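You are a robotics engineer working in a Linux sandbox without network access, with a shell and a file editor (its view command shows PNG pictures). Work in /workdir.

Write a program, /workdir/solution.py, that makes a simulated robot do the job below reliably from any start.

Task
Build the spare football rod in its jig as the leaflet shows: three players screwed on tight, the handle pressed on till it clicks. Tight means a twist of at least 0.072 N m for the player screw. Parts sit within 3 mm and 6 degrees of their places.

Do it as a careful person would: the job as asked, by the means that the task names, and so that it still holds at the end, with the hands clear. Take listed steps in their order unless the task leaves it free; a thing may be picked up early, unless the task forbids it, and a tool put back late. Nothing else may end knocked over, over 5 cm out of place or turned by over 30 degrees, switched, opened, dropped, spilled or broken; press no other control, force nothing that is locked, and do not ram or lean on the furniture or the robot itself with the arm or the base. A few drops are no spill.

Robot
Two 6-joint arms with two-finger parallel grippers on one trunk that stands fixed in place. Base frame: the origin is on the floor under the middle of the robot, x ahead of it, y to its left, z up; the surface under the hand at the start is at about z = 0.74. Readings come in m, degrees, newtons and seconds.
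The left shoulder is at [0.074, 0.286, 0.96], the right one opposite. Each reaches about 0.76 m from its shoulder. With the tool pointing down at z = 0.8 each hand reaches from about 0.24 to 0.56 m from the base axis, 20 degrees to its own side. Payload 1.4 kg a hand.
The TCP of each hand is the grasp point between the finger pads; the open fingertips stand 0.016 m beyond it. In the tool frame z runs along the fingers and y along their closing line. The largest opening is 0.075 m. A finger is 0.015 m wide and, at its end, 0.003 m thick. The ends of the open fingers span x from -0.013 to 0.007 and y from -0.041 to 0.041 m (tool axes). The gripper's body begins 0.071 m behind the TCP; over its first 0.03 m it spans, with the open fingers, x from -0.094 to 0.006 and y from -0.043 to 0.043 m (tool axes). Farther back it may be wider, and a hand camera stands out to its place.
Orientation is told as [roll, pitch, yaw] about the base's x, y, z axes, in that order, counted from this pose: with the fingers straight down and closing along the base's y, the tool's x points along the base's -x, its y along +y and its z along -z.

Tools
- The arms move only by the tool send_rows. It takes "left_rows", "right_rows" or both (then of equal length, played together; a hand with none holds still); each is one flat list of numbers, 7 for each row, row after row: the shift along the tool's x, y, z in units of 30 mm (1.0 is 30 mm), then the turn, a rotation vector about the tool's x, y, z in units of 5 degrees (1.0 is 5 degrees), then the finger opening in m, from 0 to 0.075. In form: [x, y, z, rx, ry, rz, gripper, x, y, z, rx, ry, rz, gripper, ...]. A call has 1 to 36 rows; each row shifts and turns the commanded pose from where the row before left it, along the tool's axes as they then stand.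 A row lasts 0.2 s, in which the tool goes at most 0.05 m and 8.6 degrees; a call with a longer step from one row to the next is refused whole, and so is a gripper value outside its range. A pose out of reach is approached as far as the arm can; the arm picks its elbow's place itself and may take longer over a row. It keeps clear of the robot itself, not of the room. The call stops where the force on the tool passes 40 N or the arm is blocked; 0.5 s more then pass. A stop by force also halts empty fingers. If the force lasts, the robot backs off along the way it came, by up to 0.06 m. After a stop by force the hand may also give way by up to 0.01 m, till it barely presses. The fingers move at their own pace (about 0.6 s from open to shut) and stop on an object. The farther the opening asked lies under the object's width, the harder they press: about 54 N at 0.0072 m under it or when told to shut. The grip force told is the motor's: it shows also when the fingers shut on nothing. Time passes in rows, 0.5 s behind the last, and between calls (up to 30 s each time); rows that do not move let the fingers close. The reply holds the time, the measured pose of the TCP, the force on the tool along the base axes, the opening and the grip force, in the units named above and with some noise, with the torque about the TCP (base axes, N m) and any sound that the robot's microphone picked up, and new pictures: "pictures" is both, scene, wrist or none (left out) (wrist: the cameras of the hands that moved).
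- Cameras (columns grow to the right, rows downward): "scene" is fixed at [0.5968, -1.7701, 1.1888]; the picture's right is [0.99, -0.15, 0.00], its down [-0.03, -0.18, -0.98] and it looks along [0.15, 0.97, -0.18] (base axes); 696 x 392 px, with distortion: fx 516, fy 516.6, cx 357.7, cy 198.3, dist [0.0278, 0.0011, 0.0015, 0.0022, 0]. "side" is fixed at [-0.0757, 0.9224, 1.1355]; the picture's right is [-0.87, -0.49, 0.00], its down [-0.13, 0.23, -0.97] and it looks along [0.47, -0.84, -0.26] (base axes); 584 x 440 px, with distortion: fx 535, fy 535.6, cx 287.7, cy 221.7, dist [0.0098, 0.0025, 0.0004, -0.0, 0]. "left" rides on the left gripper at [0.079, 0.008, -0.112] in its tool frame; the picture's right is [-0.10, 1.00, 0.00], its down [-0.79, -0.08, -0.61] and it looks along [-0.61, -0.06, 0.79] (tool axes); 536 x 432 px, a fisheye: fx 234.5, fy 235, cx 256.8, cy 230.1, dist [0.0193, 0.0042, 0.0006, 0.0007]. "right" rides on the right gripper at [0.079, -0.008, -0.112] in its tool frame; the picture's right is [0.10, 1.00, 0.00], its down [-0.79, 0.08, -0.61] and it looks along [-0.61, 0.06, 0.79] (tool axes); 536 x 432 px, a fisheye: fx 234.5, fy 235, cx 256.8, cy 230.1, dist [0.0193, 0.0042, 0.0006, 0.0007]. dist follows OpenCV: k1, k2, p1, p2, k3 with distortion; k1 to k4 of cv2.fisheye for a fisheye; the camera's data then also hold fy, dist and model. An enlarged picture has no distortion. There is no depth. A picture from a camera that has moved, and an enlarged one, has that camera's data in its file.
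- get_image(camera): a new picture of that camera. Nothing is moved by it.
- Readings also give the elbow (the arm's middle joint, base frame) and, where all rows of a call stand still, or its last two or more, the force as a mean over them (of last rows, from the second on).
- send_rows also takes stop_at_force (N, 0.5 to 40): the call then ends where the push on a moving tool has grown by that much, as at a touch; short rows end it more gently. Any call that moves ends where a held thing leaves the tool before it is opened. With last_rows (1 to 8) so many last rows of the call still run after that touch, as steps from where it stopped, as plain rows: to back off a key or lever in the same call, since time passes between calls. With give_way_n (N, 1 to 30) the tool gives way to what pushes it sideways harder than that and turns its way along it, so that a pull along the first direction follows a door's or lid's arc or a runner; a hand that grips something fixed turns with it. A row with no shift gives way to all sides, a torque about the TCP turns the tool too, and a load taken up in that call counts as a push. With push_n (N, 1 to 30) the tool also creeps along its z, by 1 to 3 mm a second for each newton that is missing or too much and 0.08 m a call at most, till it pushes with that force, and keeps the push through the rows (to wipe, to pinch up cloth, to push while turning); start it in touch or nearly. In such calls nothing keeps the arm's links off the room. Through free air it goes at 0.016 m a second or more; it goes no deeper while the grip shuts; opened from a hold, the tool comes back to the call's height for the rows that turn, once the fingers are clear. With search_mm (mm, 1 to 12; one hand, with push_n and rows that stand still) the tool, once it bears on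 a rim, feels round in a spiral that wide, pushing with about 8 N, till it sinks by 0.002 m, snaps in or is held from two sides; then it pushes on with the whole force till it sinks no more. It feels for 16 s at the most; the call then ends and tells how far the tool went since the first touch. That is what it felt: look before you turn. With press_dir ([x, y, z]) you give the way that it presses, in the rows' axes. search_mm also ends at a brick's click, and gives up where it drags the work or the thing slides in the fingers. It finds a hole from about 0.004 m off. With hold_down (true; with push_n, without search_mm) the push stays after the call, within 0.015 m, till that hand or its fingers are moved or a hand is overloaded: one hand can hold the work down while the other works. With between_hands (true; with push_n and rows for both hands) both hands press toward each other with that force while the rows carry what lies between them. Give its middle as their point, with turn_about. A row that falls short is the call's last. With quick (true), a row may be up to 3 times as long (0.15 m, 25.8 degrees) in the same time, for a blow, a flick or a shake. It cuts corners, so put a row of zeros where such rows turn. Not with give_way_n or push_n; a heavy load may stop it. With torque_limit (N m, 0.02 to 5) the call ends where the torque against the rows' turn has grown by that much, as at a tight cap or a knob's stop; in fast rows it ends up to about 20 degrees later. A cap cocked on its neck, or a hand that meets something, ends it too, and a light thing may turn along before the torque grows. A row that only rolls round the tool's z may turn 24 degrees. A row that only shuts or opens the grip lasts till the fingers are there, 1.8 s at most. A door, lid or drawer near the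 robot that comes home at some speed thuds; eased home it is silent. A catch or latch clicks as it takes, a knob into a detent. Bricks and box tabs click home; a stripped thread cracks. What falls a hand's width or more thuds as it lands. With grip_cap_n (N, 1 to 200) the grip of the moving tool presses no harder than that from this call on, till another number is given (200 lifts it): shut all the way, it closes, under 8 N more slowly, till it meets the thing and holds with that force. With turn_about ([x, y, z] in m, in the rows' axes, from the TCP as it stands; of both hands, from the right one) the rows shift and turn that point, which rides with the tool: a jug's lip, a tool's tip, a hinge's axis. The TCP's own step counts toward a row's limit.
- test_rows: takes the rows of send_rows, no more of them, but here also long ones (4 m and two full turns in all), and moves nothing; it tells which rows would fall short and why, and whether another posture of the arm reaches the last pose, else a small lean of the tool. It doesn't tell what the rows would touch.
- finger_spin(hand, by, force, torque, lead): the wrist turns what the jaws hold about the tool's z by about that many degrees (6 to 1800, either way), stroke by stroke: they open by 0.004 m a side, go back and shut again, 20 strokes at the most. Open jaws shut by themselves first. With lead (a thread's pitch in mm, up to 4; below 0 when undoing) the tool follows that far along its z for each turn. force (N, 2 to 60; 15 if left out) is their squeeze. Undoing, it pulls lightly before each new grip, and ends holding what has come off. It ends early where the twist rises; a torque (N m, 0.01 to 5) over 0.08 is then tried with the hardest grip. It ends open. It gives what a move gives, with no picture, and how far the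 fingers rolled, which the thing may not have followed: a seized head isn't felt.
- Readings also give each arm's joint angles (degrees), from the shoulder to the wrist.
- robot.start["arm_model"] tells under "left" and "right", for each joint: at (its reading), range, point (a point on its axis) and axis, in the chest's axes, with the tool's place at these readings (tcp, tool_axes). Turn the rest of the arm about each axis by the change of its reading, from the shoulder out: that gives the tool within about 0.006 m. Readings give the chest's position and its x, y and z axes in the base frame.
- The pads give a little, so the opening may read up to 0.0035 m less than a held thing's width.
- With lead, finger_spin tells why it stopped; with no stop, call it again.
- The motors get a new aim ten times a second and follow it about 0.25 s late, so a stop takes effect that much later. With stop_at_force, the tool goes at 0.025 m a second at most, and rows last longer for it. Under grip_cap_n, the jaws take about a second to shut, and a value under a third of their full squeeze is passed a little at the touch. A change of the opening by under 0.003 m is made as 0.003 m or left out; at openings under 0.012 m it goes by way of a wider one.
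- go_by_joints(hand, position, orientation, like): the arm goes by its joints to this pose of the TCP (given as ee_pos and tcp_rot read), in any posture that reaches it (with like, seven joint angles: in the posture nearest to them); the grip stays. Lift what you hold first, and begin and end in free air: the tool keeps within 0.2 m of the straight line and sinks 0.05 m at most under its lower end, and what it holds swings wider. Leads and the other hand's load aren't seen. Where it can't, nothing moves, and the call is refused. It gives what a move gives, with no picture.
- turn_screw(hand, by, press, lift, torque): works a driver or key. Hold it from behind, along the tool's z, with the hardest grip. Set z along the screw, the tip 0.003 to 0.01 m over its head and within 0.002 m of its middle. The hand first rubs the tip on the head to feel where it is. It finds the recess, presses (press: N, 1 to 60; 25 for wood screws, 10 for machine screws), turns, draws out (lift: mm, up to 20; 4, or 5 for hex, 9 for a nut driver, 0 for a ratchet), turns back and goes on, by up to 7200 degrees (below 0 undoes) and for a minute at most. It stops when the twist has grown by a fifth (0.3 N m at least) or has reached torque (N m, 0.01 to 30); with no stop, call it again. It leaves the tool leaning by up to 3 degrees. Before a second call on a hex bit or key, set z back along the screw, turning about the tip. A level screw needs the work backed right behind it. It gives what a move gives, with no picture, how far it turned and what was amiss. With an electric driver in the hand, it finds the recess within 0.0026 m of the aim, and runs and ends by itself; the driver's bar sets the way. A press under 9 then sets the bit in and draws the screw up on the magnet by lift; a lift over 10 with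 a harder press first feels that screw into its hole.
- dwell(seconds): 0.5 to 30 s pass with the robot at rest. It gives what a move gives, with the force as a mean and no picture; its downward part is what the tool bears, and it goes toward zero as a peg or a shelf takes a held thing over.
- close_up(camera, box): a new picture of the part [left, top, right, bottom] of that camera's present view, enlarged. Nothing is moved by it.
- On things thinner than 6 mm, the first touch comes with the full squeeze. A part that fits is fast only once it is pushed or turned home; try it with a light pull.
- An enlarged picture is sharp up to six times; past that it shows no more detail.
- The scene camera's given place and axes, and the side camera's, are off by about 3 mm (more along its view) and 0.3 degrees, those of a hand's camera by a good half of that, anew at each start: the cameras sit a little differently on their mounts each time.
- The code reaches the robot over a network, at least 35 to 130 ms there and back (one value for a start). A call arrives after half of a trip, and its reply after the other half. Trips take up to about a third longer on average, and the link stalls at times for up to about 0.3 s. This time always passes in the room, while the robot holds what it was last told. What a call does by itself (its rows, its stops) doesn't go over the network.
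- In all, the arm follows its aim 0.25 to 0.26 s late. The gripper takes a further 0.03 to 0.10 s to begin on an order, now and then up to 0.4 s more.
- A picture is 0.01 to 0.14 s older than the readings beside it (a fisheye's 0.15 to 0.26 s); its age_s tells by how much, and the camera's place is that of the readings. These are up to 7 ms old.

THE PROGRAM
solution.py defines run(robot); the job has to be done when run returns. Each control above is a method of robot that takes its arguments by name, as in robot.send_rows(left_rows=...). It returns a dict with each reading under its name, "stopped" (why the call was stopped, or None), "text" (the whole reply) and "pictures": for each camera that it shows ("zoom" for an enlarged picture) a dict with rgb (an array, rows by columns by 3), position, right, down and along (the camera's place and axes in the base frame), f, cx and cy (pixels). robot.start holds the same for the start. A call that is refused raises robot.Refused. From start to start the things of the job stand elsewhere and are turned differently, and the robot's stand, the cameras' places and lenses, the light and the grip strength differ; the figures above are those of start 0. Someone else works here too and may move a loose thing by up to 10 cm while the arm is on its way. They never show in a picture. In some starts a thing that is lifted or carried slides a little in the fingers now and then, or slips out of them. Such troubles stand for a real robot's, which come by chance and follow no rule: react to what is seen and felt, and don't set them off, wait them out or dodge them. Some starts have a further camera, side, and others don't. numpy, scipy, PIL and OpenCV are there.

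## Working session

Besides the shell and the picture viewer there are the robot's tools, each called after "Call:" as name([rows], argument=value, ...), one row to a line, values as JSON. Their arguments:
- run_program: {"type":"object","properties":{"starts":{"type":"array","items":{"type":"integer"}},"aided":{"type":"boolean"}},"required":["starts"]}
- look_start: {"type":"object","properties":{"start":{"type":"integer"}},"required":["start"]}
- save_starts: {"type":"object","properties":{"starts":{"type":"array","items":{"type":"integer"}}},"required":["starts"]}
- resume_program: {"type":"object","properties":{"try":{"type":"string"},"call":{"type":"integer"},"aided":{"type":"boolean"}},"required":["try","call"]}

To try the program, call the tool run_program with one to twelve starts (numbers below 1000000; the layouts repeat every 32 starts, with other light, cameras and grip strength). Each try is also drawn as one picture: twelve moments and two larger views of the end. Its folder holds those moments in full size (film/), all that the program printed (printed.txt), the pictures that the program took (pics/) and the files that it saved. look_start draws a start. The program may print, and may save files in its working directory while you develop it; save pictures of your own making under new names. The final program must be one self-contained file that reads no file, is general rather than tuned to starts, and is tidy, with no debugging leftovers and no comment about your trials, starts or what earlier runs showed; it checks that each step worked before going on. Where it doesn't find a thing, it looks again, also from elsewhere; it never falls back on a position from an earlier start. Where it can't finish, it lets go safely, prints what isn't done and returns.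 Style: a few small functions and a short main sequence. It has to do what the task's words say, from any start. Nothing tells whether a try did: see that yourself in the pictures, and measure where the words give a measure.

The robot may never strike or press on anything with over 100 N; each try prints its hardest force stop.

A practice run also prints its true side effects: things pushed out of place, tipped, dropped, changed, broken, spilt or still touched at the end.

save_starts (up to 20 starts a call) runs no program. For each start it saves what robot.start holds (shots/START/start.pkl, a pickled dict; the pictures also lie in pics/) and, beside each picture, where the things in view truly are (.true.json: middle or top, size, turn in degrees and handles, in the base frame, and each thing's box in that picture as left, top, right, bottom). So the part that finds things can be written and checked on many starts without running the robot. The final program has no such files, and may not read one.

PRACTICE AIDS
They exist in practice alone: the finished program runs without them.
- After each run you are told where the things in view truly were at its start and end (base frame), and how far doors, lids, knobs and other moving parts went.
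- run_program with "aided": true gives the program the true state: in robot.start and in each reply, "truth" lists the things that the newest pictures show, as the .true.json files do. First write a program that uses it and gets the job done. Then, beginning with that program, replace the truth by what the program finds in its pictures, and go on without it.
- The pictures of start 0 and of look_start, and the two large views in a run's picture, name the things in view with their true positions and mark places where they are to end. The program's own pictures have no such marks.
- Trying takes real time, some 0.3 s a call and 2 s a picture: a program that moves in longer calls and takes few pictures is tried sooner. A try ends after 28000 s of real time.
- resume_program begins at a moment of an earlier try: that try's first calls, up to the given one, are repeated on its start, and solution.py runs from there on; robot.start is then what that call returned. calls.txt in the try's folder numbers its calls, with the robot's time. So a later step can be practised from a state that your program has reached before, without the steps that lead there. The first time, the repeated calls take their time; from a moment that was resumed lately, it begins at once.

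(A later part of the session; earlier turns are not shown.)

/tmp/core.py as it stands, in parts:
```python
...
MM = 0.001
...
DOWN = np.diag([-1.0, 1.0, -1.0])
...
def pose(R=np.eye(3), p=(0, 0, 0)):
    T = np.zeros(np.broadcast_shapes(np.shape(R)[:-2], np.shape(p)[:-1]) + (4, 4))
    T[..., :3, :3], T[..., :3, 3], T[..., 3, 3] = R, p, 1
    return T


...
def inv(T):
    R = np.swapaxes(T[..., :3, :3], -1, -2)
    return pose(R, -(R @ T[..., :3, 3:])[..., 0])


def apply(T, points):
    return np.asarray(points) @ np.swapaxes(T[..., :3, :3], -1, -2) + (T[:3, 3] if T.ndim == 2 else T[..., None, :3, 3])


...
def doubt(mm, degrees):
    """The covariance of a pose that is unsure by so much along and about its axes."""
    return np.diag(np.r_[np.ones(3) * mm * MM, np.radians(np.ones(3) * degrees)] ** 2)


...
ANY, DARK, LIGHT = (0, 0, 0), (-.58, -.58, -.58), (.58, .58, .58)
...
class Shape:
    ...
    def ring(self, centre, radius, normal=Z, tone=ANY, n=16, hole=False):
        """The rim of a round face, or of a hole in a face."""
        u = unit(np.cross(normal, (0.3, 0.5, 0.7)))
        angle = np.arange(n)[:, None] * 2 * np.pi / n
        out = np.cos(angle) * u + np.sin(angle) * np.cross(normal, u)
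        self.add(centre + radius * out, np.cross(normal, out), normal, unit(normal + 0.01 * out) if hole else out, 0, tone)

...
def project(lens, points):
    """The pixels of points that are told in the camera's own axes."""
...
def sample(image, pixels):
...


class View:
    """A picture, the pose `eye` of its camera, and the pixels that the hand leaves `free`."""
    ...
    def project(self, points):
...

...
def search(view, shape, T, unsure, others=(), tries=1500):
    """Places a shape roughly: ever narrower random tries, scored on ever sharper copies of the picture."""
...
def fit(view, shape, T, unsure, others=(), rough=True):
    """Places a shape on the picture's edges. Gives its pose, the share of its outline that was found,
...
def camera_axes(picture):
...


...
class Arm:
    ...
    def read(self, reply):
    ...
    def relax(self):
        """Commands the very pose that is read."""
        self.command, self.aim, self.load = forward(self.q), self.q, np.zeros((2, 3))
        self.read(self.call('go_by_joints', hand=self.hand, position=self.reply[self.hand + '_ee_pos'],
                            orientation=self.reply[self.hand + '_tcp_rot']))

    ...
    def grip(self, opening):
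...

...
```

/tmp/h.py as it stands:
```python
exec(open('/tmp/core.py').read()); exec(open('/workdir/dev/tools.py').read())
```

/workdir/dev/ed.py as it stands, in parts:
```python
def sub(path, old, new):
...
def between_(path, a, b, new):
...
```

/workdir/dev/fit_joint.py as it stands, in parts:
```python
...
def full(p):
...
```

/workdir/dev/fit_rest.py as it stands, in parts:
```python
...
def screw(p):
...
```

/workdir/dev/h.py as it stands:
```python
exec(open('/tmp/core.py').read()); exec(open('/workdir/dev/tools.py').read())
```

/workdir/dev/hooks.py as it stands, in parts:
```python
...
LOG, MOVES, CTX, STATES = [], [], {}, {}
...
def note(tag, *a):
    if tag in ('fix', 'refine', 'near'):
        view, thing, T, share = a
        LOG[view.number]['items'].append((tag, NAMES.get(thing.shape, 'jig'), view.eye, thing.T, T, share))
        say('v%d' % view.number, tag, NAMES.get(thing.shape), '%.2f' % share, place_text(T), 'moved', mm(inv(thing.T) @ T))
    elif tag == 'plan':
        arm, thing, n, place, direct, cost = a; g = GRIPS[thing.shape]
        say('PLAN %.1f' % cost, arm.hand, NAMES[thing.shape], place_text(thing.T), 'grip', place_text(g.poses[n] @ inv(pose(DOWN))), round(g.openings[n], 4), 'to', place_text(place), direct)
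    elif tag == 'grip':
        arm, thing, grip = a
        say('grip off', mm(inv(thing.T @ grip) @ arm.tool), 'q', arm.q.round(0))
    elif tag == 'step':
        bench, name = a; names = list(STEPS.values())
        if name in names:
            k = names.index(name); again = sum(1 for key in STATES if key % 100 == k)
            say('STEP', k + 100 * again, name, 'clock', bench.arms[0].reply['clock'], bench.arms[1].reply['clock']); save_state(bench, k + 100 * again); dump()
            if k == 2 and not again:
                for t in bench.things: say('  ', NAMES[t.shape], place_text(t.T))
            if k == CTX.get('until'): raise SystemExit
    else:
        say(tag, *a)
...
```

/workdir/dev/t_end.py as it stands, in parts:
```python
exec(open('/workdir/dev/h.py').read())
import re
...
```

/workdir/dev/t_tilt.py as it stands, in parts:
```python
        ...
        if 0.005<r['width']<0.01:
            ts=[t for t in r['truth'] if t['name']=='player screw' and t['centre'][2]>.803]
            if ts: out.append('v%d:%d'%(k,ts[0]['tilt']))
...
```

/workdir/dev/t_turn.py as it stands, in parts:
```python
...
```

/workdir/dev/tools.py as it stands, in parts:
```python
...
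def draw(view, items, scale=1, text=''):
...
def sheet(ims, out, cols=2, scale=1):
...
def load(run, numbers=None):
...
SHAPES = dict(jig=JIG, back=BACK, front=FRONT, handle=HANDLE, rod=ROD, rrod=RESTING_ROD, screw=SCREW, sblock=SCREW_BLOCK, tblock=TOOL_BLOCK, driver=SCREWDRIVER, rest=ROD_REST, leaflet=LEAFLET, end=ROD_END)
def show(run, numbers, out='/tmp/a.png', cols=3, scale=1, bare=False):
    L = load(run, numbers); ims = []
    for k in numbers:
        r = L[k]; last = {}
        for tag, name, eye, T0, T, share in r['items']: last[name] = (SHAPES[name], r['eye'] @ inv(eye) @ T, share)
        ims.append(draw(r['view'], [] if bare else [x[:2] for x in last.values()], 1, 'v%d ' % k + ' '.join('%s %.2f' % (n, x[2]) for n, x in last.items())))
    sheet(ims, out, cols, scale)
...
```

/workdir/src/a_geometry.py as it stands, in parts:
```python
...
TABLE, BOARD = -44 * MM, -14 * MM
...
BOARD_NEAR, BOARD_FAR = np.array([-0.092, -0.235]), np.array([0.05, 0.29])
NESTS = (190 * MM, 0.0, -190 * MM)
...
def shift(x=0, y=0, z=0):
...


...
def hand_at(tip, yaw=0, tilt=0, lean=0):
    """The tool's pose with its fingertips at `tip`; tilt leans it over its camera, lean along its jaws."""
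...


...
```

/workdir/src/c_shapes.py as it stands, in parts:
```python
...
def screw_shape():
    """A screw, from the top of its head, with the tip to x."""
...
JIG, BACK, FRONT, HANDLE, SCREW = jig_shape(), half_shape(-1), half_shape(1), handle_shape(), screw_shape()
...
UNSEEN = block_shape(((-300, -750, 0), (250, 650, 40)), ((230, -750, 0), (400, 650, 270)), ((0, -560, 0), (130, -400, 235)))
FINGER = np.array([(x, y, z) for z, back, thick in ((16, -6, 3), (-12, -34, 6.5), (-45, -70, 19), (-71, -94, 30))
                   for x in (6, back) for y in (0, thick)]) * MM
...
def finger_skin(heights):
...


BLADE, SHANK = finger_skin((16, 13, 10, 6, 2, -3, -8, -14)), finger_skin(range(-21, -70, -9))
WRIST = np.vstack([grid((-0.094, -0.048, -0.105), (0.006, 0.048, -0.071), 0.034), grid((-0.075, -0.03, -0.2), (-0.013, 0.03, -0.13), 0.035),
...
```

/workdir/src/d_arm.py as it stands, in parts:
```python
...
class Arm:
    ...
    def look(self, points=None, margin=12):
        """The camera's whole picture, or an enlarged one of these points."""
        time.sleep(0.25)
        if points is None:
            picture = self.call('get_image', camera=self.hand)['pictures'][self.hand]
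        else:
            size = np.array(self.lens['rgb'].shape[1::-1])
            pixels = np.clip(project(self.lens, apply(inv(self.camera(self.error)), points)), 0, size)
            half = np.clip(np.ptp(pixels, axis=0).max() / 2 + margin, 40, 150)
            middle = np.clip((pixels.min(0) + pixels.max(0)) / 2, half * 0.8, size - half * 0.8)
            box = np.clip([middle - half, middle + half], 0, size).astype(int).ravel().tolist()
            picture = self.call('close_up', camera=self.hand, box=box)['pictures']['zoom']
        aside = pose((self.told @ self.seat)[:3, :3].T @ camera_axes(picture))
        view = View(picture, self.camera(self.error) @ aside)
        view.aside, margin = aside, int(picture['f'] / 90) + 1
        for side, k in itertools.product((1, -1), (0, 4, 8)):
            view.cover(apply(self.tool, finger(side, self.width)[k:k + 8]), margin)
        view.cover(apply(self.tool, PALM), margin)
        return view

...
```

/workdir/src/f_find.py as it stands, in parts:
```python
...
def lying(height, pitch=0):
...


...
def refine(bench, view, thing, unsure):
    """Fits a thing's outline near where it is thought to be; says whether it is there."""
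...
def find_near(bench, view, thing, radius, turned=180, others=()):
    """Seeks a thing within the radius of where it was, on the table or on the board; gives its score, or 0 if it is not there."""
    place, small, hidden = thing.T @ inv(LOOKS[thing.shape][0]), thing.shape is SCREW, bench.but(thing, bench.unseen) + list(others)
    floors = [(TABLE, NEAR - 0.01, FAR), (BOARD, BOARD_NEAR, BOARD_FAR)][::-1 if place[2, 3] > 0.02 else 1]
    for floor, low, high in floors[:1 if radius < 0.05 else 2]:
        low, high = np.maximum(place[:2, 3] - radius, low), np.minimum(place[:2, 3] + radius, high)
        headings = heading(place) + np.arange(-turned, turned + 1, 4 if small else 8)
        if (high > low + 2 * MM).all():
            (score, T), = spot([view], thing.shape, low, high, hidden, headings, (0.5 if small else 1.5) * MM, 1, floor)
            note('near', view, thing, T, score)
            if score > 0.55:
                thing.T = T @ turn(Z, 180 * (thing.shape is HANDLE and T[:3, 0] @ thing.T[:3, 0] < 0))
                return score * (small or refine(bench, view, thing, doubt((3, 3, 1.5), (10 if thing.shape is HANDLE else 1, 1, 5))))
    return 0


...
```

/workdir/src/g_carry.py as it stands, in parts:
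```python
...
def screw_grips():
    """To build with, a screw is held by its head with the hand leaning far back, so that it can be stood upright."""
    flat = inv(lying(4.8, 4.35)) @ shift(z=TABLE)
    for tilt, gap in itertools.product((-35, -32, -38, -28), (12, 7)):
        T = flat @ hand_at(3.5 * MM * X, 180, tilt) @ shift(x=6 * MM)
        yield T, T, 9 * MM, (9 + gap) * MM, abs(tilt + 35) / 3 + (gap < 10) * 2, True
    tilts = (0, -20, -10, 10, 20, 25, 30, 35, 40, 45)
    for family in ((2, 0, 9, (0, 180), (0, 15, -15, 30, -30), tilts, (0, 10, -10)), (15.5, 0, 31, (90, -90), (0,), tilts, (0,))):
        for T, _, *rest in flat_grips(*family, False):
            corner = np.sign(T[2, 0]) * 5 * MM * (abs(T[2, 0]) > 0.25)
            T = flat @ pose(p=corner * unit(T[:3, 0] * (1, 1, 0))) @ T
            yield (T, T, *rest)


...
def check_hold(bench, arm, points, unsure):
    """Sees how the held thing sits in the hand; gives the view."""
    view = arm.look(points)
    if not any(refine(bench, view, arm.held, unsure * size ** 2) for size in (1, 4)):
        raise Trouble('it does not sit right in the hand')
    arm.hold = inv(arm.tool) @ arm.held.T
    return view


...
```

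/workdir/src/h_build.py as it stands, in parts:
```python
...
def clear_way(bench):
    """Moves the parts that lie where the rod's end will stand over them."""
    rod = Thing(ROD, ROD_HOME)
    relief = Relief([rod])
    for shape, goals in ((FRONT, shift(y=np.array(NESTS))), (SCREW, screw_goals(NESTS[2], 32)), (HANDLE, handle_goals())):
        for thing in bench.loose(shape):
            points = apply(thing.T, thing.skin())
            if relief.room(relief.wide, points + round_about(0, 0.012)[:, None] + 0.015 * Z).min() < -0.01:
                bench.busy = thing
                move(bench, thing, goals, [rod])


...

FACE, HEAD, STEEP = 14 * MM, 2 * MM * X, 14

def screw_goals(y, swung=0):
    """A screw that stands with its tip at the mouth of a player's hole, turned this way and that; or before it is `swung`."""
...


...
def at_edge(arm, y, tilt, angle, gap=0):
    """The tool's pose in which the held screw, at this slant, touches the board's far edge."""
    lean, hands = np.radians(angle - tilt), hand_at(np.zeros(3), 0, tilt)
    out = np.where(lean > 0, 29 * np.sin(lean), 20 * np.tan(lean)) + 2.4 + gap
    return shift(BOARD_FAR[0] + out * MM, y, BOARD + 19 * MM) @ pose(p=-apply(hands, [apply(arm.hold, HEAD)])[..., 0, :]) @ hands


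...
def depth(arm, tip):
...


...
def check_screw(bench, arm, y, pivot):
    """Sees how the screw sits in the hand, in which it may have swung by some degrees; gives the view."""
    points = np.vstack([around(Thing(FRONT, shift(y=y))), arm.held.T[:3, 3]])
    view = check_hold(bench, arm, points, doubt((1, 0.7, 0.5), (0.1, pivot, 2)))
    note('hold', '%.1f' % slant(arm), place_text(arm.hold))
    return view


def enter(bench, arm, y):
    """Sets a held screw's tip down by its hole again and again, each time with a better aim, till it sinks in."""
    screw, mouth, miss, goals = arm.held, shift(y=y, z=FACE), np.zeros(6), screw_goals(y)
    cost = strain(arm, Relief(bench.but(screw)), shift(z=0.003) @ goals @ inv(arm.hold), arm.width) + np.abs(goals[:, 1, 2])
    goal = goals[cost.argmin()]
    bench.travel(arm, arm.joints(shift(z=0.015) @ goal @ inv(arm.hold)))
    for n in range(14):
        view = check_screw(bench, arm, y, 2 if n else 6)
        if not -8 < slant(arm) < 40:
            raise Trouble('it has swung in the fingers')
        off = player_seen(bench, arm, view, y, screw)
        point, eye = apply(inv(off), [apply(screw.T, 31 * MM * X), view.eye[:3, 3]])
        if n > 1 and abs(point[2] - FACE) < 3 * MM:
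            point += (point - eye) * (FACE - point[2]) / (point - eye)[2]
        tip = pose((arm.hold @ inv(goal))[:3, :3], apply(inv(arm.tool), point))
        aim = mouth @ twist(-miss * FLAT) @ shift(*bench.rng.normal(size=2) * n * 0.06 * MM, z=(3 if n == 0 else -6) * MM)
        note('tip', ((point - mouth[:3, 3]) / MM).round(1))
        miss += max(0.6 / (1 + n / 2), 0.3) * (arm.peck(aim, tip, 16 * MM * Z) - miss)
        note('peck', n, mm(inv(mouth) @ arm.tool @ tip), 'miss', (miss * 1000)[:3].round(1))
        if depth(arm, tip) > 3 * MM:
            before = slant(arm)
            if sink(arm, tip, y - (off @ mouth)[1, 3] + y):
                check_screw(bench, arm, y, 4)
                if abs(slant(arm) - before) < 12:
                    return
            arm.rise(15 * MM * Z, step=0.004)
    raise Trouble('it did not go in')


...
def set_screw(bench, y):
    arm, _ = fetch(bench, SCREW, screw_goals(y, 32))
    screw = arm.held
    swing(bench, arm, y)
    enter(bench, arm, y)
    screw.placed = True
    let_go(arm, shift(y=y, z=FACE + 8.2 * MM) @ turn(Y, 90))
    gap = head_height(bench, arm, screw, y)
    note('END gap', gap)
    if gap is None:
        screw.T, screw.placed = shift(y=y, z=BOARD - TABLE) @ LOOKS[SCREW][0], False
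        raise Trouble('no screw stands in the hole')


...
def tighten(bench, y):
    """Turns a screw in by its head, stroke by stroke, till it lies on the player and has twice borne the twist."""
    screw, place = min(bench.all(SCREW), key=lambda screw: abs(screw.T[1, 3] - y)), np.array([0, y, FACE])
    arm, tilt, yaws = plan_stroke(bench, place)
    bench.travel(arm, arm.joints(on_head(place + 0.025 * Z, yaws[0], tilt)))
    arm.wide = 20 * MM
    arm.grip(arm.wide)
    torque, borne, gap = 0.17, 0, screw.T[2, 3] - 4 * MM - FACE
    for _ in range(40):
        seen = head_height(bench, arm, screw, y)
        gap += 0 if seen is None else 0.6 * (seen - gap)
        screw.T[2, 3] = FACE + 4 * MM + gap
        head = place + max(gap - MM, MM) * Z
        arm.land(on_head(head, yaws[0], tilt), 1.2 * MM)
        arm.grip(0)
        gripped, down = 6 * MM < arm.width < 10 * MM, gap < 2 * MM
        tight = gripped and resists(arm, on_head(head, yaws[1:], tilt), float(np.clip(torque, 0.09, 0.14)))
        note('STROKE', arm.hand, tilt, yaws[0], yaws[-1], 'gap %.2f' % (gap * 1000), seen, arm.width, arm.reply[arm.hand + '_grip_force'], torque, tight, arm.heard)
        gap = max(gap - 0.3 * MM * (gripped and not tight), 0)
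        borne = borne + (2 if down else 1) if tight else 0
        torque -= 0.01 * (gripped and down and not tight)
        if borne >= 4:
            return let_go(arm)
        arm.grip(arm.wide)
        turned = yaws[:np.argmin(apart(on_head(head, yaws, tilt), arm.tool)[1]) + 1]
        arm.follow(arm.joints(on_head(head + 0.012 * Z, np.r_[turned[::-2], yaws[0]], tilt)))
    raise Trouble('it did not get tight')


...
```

```bash
cd /workdir && cat dev/t_tilt.py | head -20; cat > /tmp/g.py <<'EOF'
exec(open('/workdir/dev/h.py').read())
run, ks = sys.argv[1], [int(a) for a in sys.argv[2:]]
L = load(run, ks); ims=[]
for k in ks:
    r = L[k]; it=[x for x in r['items'] if x[1]=='screw'][-1]; T = r['eye'] @ inv(it[2]) @ it[4]
    c = r['view'].project(apply(T, 17*MM*X)).astype(int); 
    for items in ([], [(SCREW,T)]):
        im = draw(r['view'], items, 3); im = np.pad(im, ((300,300),(300,300),(0,0)))
        im = im[c[1]*3+300-230:c[1]*3+300+230, c[0]*3+300-110:c[0]*3+300+110].copy(); cv2.putText(im,'v%d'%k,(3,15),0,.5,(255,255,0),1); ims.append(im)
    print(k, [(t['centre'], t.get('tilt')) for t in r['truth'] if t['name']=='player screw' and t['centre'][2]>.793])
sheet(ims,'/tmp/a.png',8)
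EOF
cp /tmp/g.py dev/t_tip.py; python3 dev/t_tip.py 036_start4 111 112 113 116
```

```text
import pickle,sys,glob,re
for run in sys.argv[1:]:
    L=pickle.load(open(f'/workdir/runs/{run}/log.pkl','rb')); out=[]
    for k,r in enumerate(L):
        if 0.005<r['width']<0.01:
            ts=[t for t in r['truth'] if t['name']=='player screw' and t['centre'][2]>.803]
            if ts: out.append('v%d:%d'%(k,ts[0]['tilt']))
    print(run,' '.join(out))
111 [([0.497, -0.101, 0.829], 1)]
112 [([0.495, -0.098, 0.814], 7)]
113 [([0.5, -0.1, 0.814], 8)]
116 [([0.5, -0.097, 0.814], 6)]
```

View /tmp/a.png

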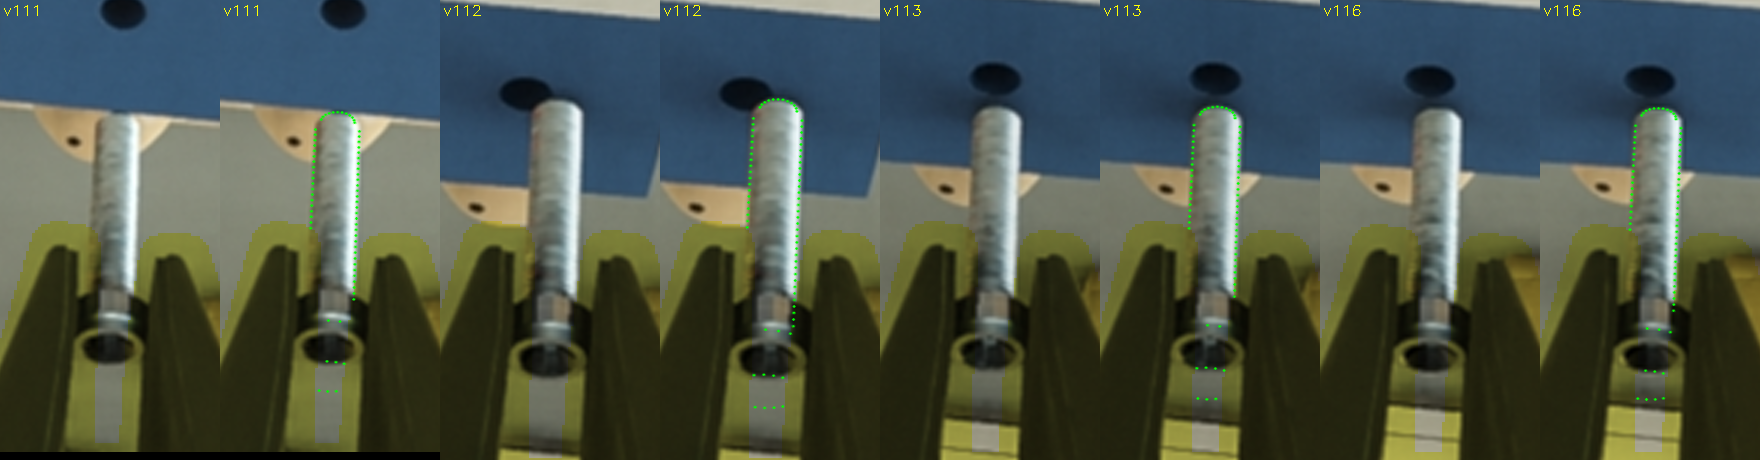

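```bash
cd /workdir && cat > /tmp/g.py <<'EOF'
exec(open('/workdir/dev/h.py').read())
import re
S2 = screw_shape(); S2.ring((0,0,0), 2.75, -X, DARK, 20, hole=True)
ims=[]
for run in ('036_start0','036_start1','036_start3','036_start4'):
    lines = open(f'runs/{run}/notes.txt').read().split('\n'); ks=[]
    for i,l in enumerate(lines):
        if ' swung ' in l: ks.append(int(re.search(r'v(\d+) refine screw', '\n'.join(lines[i:i+4])).group(1)))
    L = load(run, ks); o = np.r_[np.array([t for r in L for t in r['truth'] if t['name']=='screw block'][0]['centre'][:2]) + (.06,.33), .784]
    for k in ks:
        r = L[k]; v = r['view']; it=[x for x in r['items'] if x[1]=='screw'][0]; fx=[x for x in r['items'] if x[0]=='fix'][0]
        tr = [t for t in r['truth'] if t['name']=='player screw' and t['centre'][2]>.81][0]
        T0 = it[3]; out=[]
        bare = copy.copy(v); bare.free = np.ones_like(v.free)
        for name,vv,S,u in (('old',v,SCREW,doubt((1,.7,.5),(.1,6,2))), ('bare',bare,SCREW,doubt((2,.7,1),(.1,6,2))), ('rec',bare,S2,doubt((2,.7,1),(.1,6,2)))):
            T, share, _ = fit(vv, S, T0, u); W = inv(fx[4]) @ T
            out.append('%s %.2f %s t%.0f' % (name, share, ((apply(W, 15.5*MM*X) - (np.array(tr['centre'])-o))*1000).round(1), np.degrees(np.arccos(-W[2,0]))))
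        print(run[-6:], k, 'true t%d'%tr['tilt'], ' | '.join(out))
        c = v.project(apply(T, 15*MM*X)).astype(int); im = np.pad(draw(bare, [(S2,T)], 3), ((300,300),(300,300),(0,0)))
        ims.append(im[c[1]*3+300-200:c[1]*3+300+200, c[0]*3+300-70:c[0]*3+300+70].copy())
sheet(ims,'/tmp/a.png',12)
EOF
python3 /tmp/g.py
```

```text
start0 101 true t4 old 0.95 [-0.6  0.4  1.4] t1 | bare 0.88 [-0.3  0.5  1.5] t3 | rec 0.87 [-0.2  0.5  1.4] t3
start0 110 true t5 old 0.90 [-0.7 -0.1  0.1] t1 | bare 0.89 [-0.8 -0.2  0.6] t4 | rec 0.90 [-0.8 -0.1  0.8] t4
start0 125 true t3 old 0.92 [-0.6 -0.1  1.4] t2 | bare 0.90 [-0.1  0.1  0.8] t2 | rec 0.87 [-0.2  0.1  1. ] t2
start1 106 true t4 old 0.97 [-1.3  0.   0.4] t1 | bare 0.85 [-0.9  0.1  0.4] t2 | rec 0.79 [-1.1  0.1  0.7] t2
start1 121 true t5 old 0.97 [-1.1 -0.   0.9] t1 | bare 0.80 [-0.9  0.   1.1] t3 | rec 0.81 [-1.   0.   1.3] t3
start1 132 true t5 old 0.95 [-0.7  0.1  2.6] t3 | bare 0.82 [-0.1  0.1  2.1] t4 | rec 0.82 [-0.2  0.1  2.3] t4
start3 107 true t6 old 0.94 [-1.4 -0.5  0.8] t0 | bare 0.77 [-0.9 -0.3  0.8] t3 | rec 0.73 [-1.1 -0.4  1. ] t3
start3 116 true t7 old 0.96 [-1.1 -0.3  1.3] t3 | bare 0.68 [-0.5 -0.2  1.1] t5 | rec 0.72 [-0.5 -0.2  1.2] t6
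start3 133 true t6 old 0.88 [-1.1  0.   1.9] t4 | bare 0.81 [-0.6 -0.2  1.6] t4 | rec 0.71 [-0.8 -0.3  1.8] t5
start4 99 true t2 old 0.91 [-0.5 -0.5  0.4] t2 | bare 0.81 [ 0.2 -0.3 -0.5] t1 | rec 0.83 [ 0.1 -0.3 -0.3] t2
start4 111 true t1 old 0.92 [-2.3 -0.1  3.7] t6 | bare 0.90 [ 0.1  0.  -0.1] t2 | rec 0.88 [-0.1  0.   0.1] t2
start4 132 true t2 old 0.91 [-1.6 -0.6  0.8] t1 | bare 0.86 [-1.2 -0.7  0.6] t1 | rec 0.88 [-1.6 -0.7  1.1] t1
```

View /tmp/a.png

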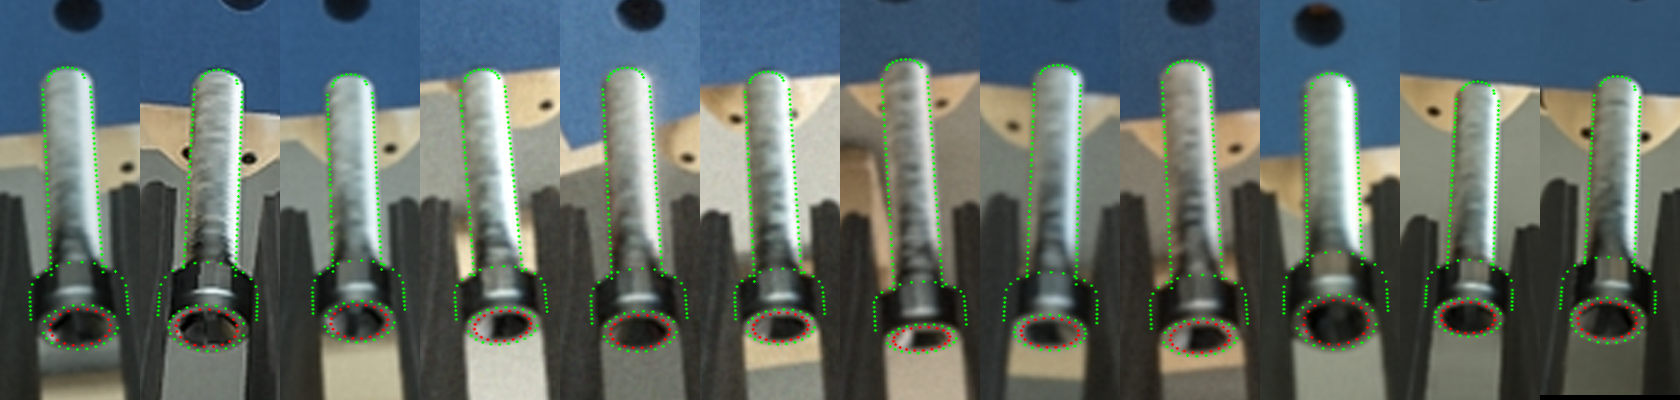

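```bash
cd /workdir && cat > /tmp/g.py <<'EOF'
exec(open('/workdir/dev/h.py').read())
out = pickle.load(open('runs/034_start0/grip.pkl','rb'))
z,p,r,o = out[2]
eye = pose(camera_axes(z), z['position']); v = View(z, eye)
T = pose(Rotation.from_euler('xyz', r, degrees=True).as_matrix() @ DOWN, p)
xs, zs = np.meshgrid(np.arange(30, -130, -0.2), np.arange(-110, 30, 0.2))
P = np.stack([xs, np.full(xs.shape, -12.), zs], -1) * MM
im = sample(v.rgb, v.project(apply(T, P.reshape(-1,3))).reshape(*xs.shape, 2)).astype(np.uint8)
for x in range(20,-130,-20):
    cv2.line(im,(int((30-x)*5),0),(int((30-x)*5),700),(255,255,0),1); cv2.putText(im,str(x),(int((30-x)*5)+2,12),0,.45,(255,0,0))
for zz in range(-100,30,20):
    cv2.line(im,(0,int((zz+110)*5)),(800,int((zz+110)*5)),(255,255,0),1); cv2.putText(im,str(zz),(2,int((zz+110)*5)-2),0,.45,(255,0,0))
Image.fromarray(im).save('/tmp/a.png')
EOF
python3 /tmp/g.py
```

```text
(no output)
```

View /tmp/a.png

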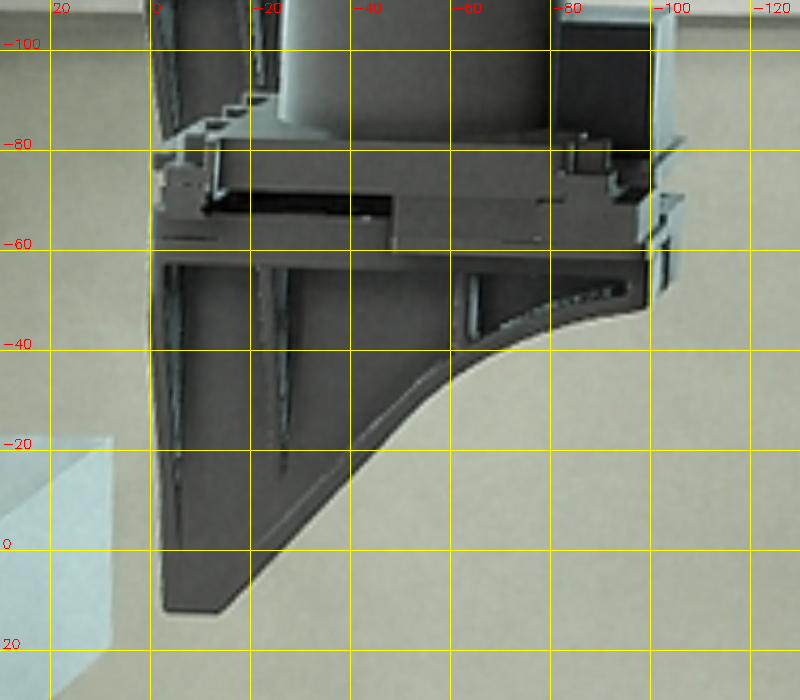

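```bash
cd /workdir && cat > /tmp/e4.py <<'EOF'
exec(open('/workdir/dev/ed.py').read())
A,B,C,D,E,F,G,H,I = ('/workdir/src/'+n for n in ('a_geometry.py','b_vision.py','c_shapes.py','d_arm.py','e_bench.py','f_find.py','g_carry.py','h_build.py','i_main.py'))
sub(C, "((16, -6, 3), (-12, -34, 6.5), (-45, -70, 19), (-71, -94, 30))", "((16, -6, 3), (-12, -34, 6.5), (-35, -63, 15), (-44, -94, 19), (-71, -94, 30))")
sub(C, "finger_skin(range(-21, -70, -9))", "finger_skin((-21, -28, -35, -40, -44, -55, -66))")
sub(D, "itertools.product((1, -1), (0, 4, 8))", "itertools.product((1, -1), (0, 4, 8, 12))")
between_(G, '    """To build with, a screw is held', "    tilts = (0, -20, -10, 10, 20, 25", '''    """To build with, a screw is held by its head, with its tip toward the camera and the hand leaning away from it."""
    flat = inv(lying(4.8, 4.35)) @ shift(z=TABLE)
    for tilt, gap in itertools.product((-22, -27, -16, -10, -5), (12, 7)):
        T = flat @ hand_at(2 * MM * X, 180, tilt) @ shift(x=6 * MM)
        yield T, T, 9 * MM, (9 + gap) * MM, abs(tilt + 22) / 4 + (gap < 10) * 2, True
''')
sub(H, "screw_goals(y, 32))", "screw_goals(y, 45))")
sub(H, "screw_goals(NESTS[2], 32))", "screw_goals(NESTS[2], 45))")
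sub(H, "return shift(BOARD_FAR[0] + out * MM, y, BOARD + 19 * MM)", "return shift(BOARD_FAR[0] + out * MM, y, BOARD + np.minimum(29 * np.cos(np.maximum(lean, 0)) - 8, 19) * MM)")
# unmasked screw
sub(G, '''    view = arm.look(points)
    if not any(refine(bench, view, arm.held, unsure * size ** 2) for size in (1, 4)):''', '''    view = arm.look(points)
    whole = View(view.lens, view.eye) if arm.held.shape is SCREW else view
    if not any(refine(bench, whole, arm.held, unsure * size ** 2) for size in (1, 4)):''')
sub('/workdir/dev/hooks.py', "        LOG[view.number]['items']", "        if not hasattr(view, 'number'): view.number = len(LOG) - 1\n        LOG[view.number]['items']")
sub(H, "doubt((1, 0.7, 0.5), (0.1, pivot, 2)))", "doubt((pivot / 3, 0.7, pivot / 6), (0.1, pivot, 2)))")
sub(H, "screw, mouth, miss, goals = arm.held, shift(y=y, z=FACE), np.zeros(6), screw_goals(y)", "screw, mouth, miss, goals, touching = arm.held, shift(y=y, z=FACE), np.zeros(6), screw_goals(y), False")
sub(H, "        if n > 1 and abs(point[2] - FACE) < 3 * MM:\n", "        if touching:\n")
sub(H, "        if depth(arm, tip) > 3 * MM:\n            before", "        touching = n > 0 and depth(arm, tip) < 3 * MM\n        if depth(arm, tip) > 3 * MM:\n            before")
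sub(F, "            if score > 0.55:\n                thing.T", "            if score > (0.5 if turned > 90 else 0.4):\n                thing.T")
# tighten
sub(H, "torque, borne, gap = 0.17, 0, screw.T[2, 3] - 4 * MM - FACE", "borne, gap = 0, screw.T[2, 3] - 4 * MM - FACE\n    due = gap + 1.5 * MM")
sub(H, "float(np.clip(torque, 0.09, 0.14)))", "float(np.clip(0.165 + 0.04 * due / MM, 0.1, 0.165)))")
sub(H, "arm.reply[arm.hand + '_grip_force'], torque, tight", "arm.reply[arm.hand + '_grip_force'], np.clip(0.165 + 0.04 * due / MM, 0.1, 0.165), tight")
sub(H, "        gap = max(gap - 0.3 * MM * (gripped and not tight), 0)\n", "        sunk = PITCH * (yaws[0] - yaws[-1]) / 360 * (gripped and not tight)\n        gap, due = max(gap - sunk, 0), due - sunk\n")
sub(H, "        torque -= 0.01 * (gripped and down and not tight)\n", "")
sub(H, "FACE, HEAD, STEEP = 14 * MM, 2 * MM * X, 14", "FACE, HEAD, PITCH, STEEP = 14 * MM, 2 * MM * X, 0.8 * MM, 14")
EOF
python3 /tmp/e4.py && ./build.sh
cat > /tmp/g.py <<'EOF'
exec(open('/workdir/dev/h.py').read())
import json
for n in range(12):
    ts = {}
    for f in glob.glob(f'shots/{n}/pics/*.true.json'):
        j = json.load(open(f)); j = j if isinstance(j, list) else j.get('things', j)
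        for t in j:
            if 'centre' in t: ts[(t['name'], tuple(t['centre']))] = t
    sb = [t for t in ts.values() if t['name']=='screw block']
    if not sb: print(n, 'no block'); continue
    o = np.array(sb[0]['centre'][:2]) + (.06,.33)
    print(n, o, *['%s %s %d;' % (t['name'].split()[-1][:3], ((np.array(t['centre'][:2])-o)*1000).round().astype(int), t['yaw']) for t in ts.values() if t['name'] in ('player screw','rod handle')])
EOF
python3 /tmp/g.py
```

```text
0 [0.495 0.04 ] scr [-151 -263] -136; scr [-207 -272] -94; scr [-156 -318] 148; han [  53 -328] -107;
1 [0.495 0.19 ] scr [-179 -313] -150; han [  33 -371] -71;
2 [0.495 0.14 ] scr [-149 -302] -88; scr [ -42 -430] 148; han [  21 -300] -110;
3 [0.445 0.09 ] scr [-160 -210] 143; scr [-188 -410] 117; scr [-108 -394] 166; han [  71 -324] -95;
4 [0.495 0.09 ] scr [  45 -416] 71; han [  59 -326] -64;
5 [0.495 0.24 ] scr [-147 -438] 120; scr [ -13 -259] -110; scr [ -71 -409] 177; han [  15 -363] -98;
6 [0.495 0.09 ] scr [ -69 -428] -151; scr [ -18 -301] 170; han [  60 -295] -72;
7 [0.495 0.19 ] scr [-191 -332] -69; scr [   7 -295] 7; scr [ 154 -246] -115; han [  98 -349] -73;
8 [0.495 0.09 ] scr [ -65 -516] 162; scr [ -90 -458] 166; han [  27 -318] -83;
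9 [0.495 0.04 ] scr [ 208 -171] 107; scr [ -75 -421] -9; scr [-123 -439] -153; han [  24 -368] -81;
10 [0.545 0.09 ] scr [  72 -220] -178; scr [ -57 -406] -121; scr [-195 -267] 140; han [  56 -364] -93;
11 [0.545 0.09 ] scr [-140 -387] -98; scr [  88 -249] -103; scr [-186 -107] -109; han [  19 -314] -78;
```

```bash
cd /workdir; ls; wc -l src/*.py
```

```text
build.sh
dev
mkstate.py
mont.py
n.sh
pics
runs
shots
show.py
solution.py
src
start0
  162 src/a_geometry.py
  205 src/b_vision.py
  166 src/c_shapes.py
  248 src/d_arm.py
  132 src/e_bench.py
  242 src/f_find.py
  296 src/g_carry.py
  376 src/h_build.py
   54 src/i_main.py
 1881 total
```

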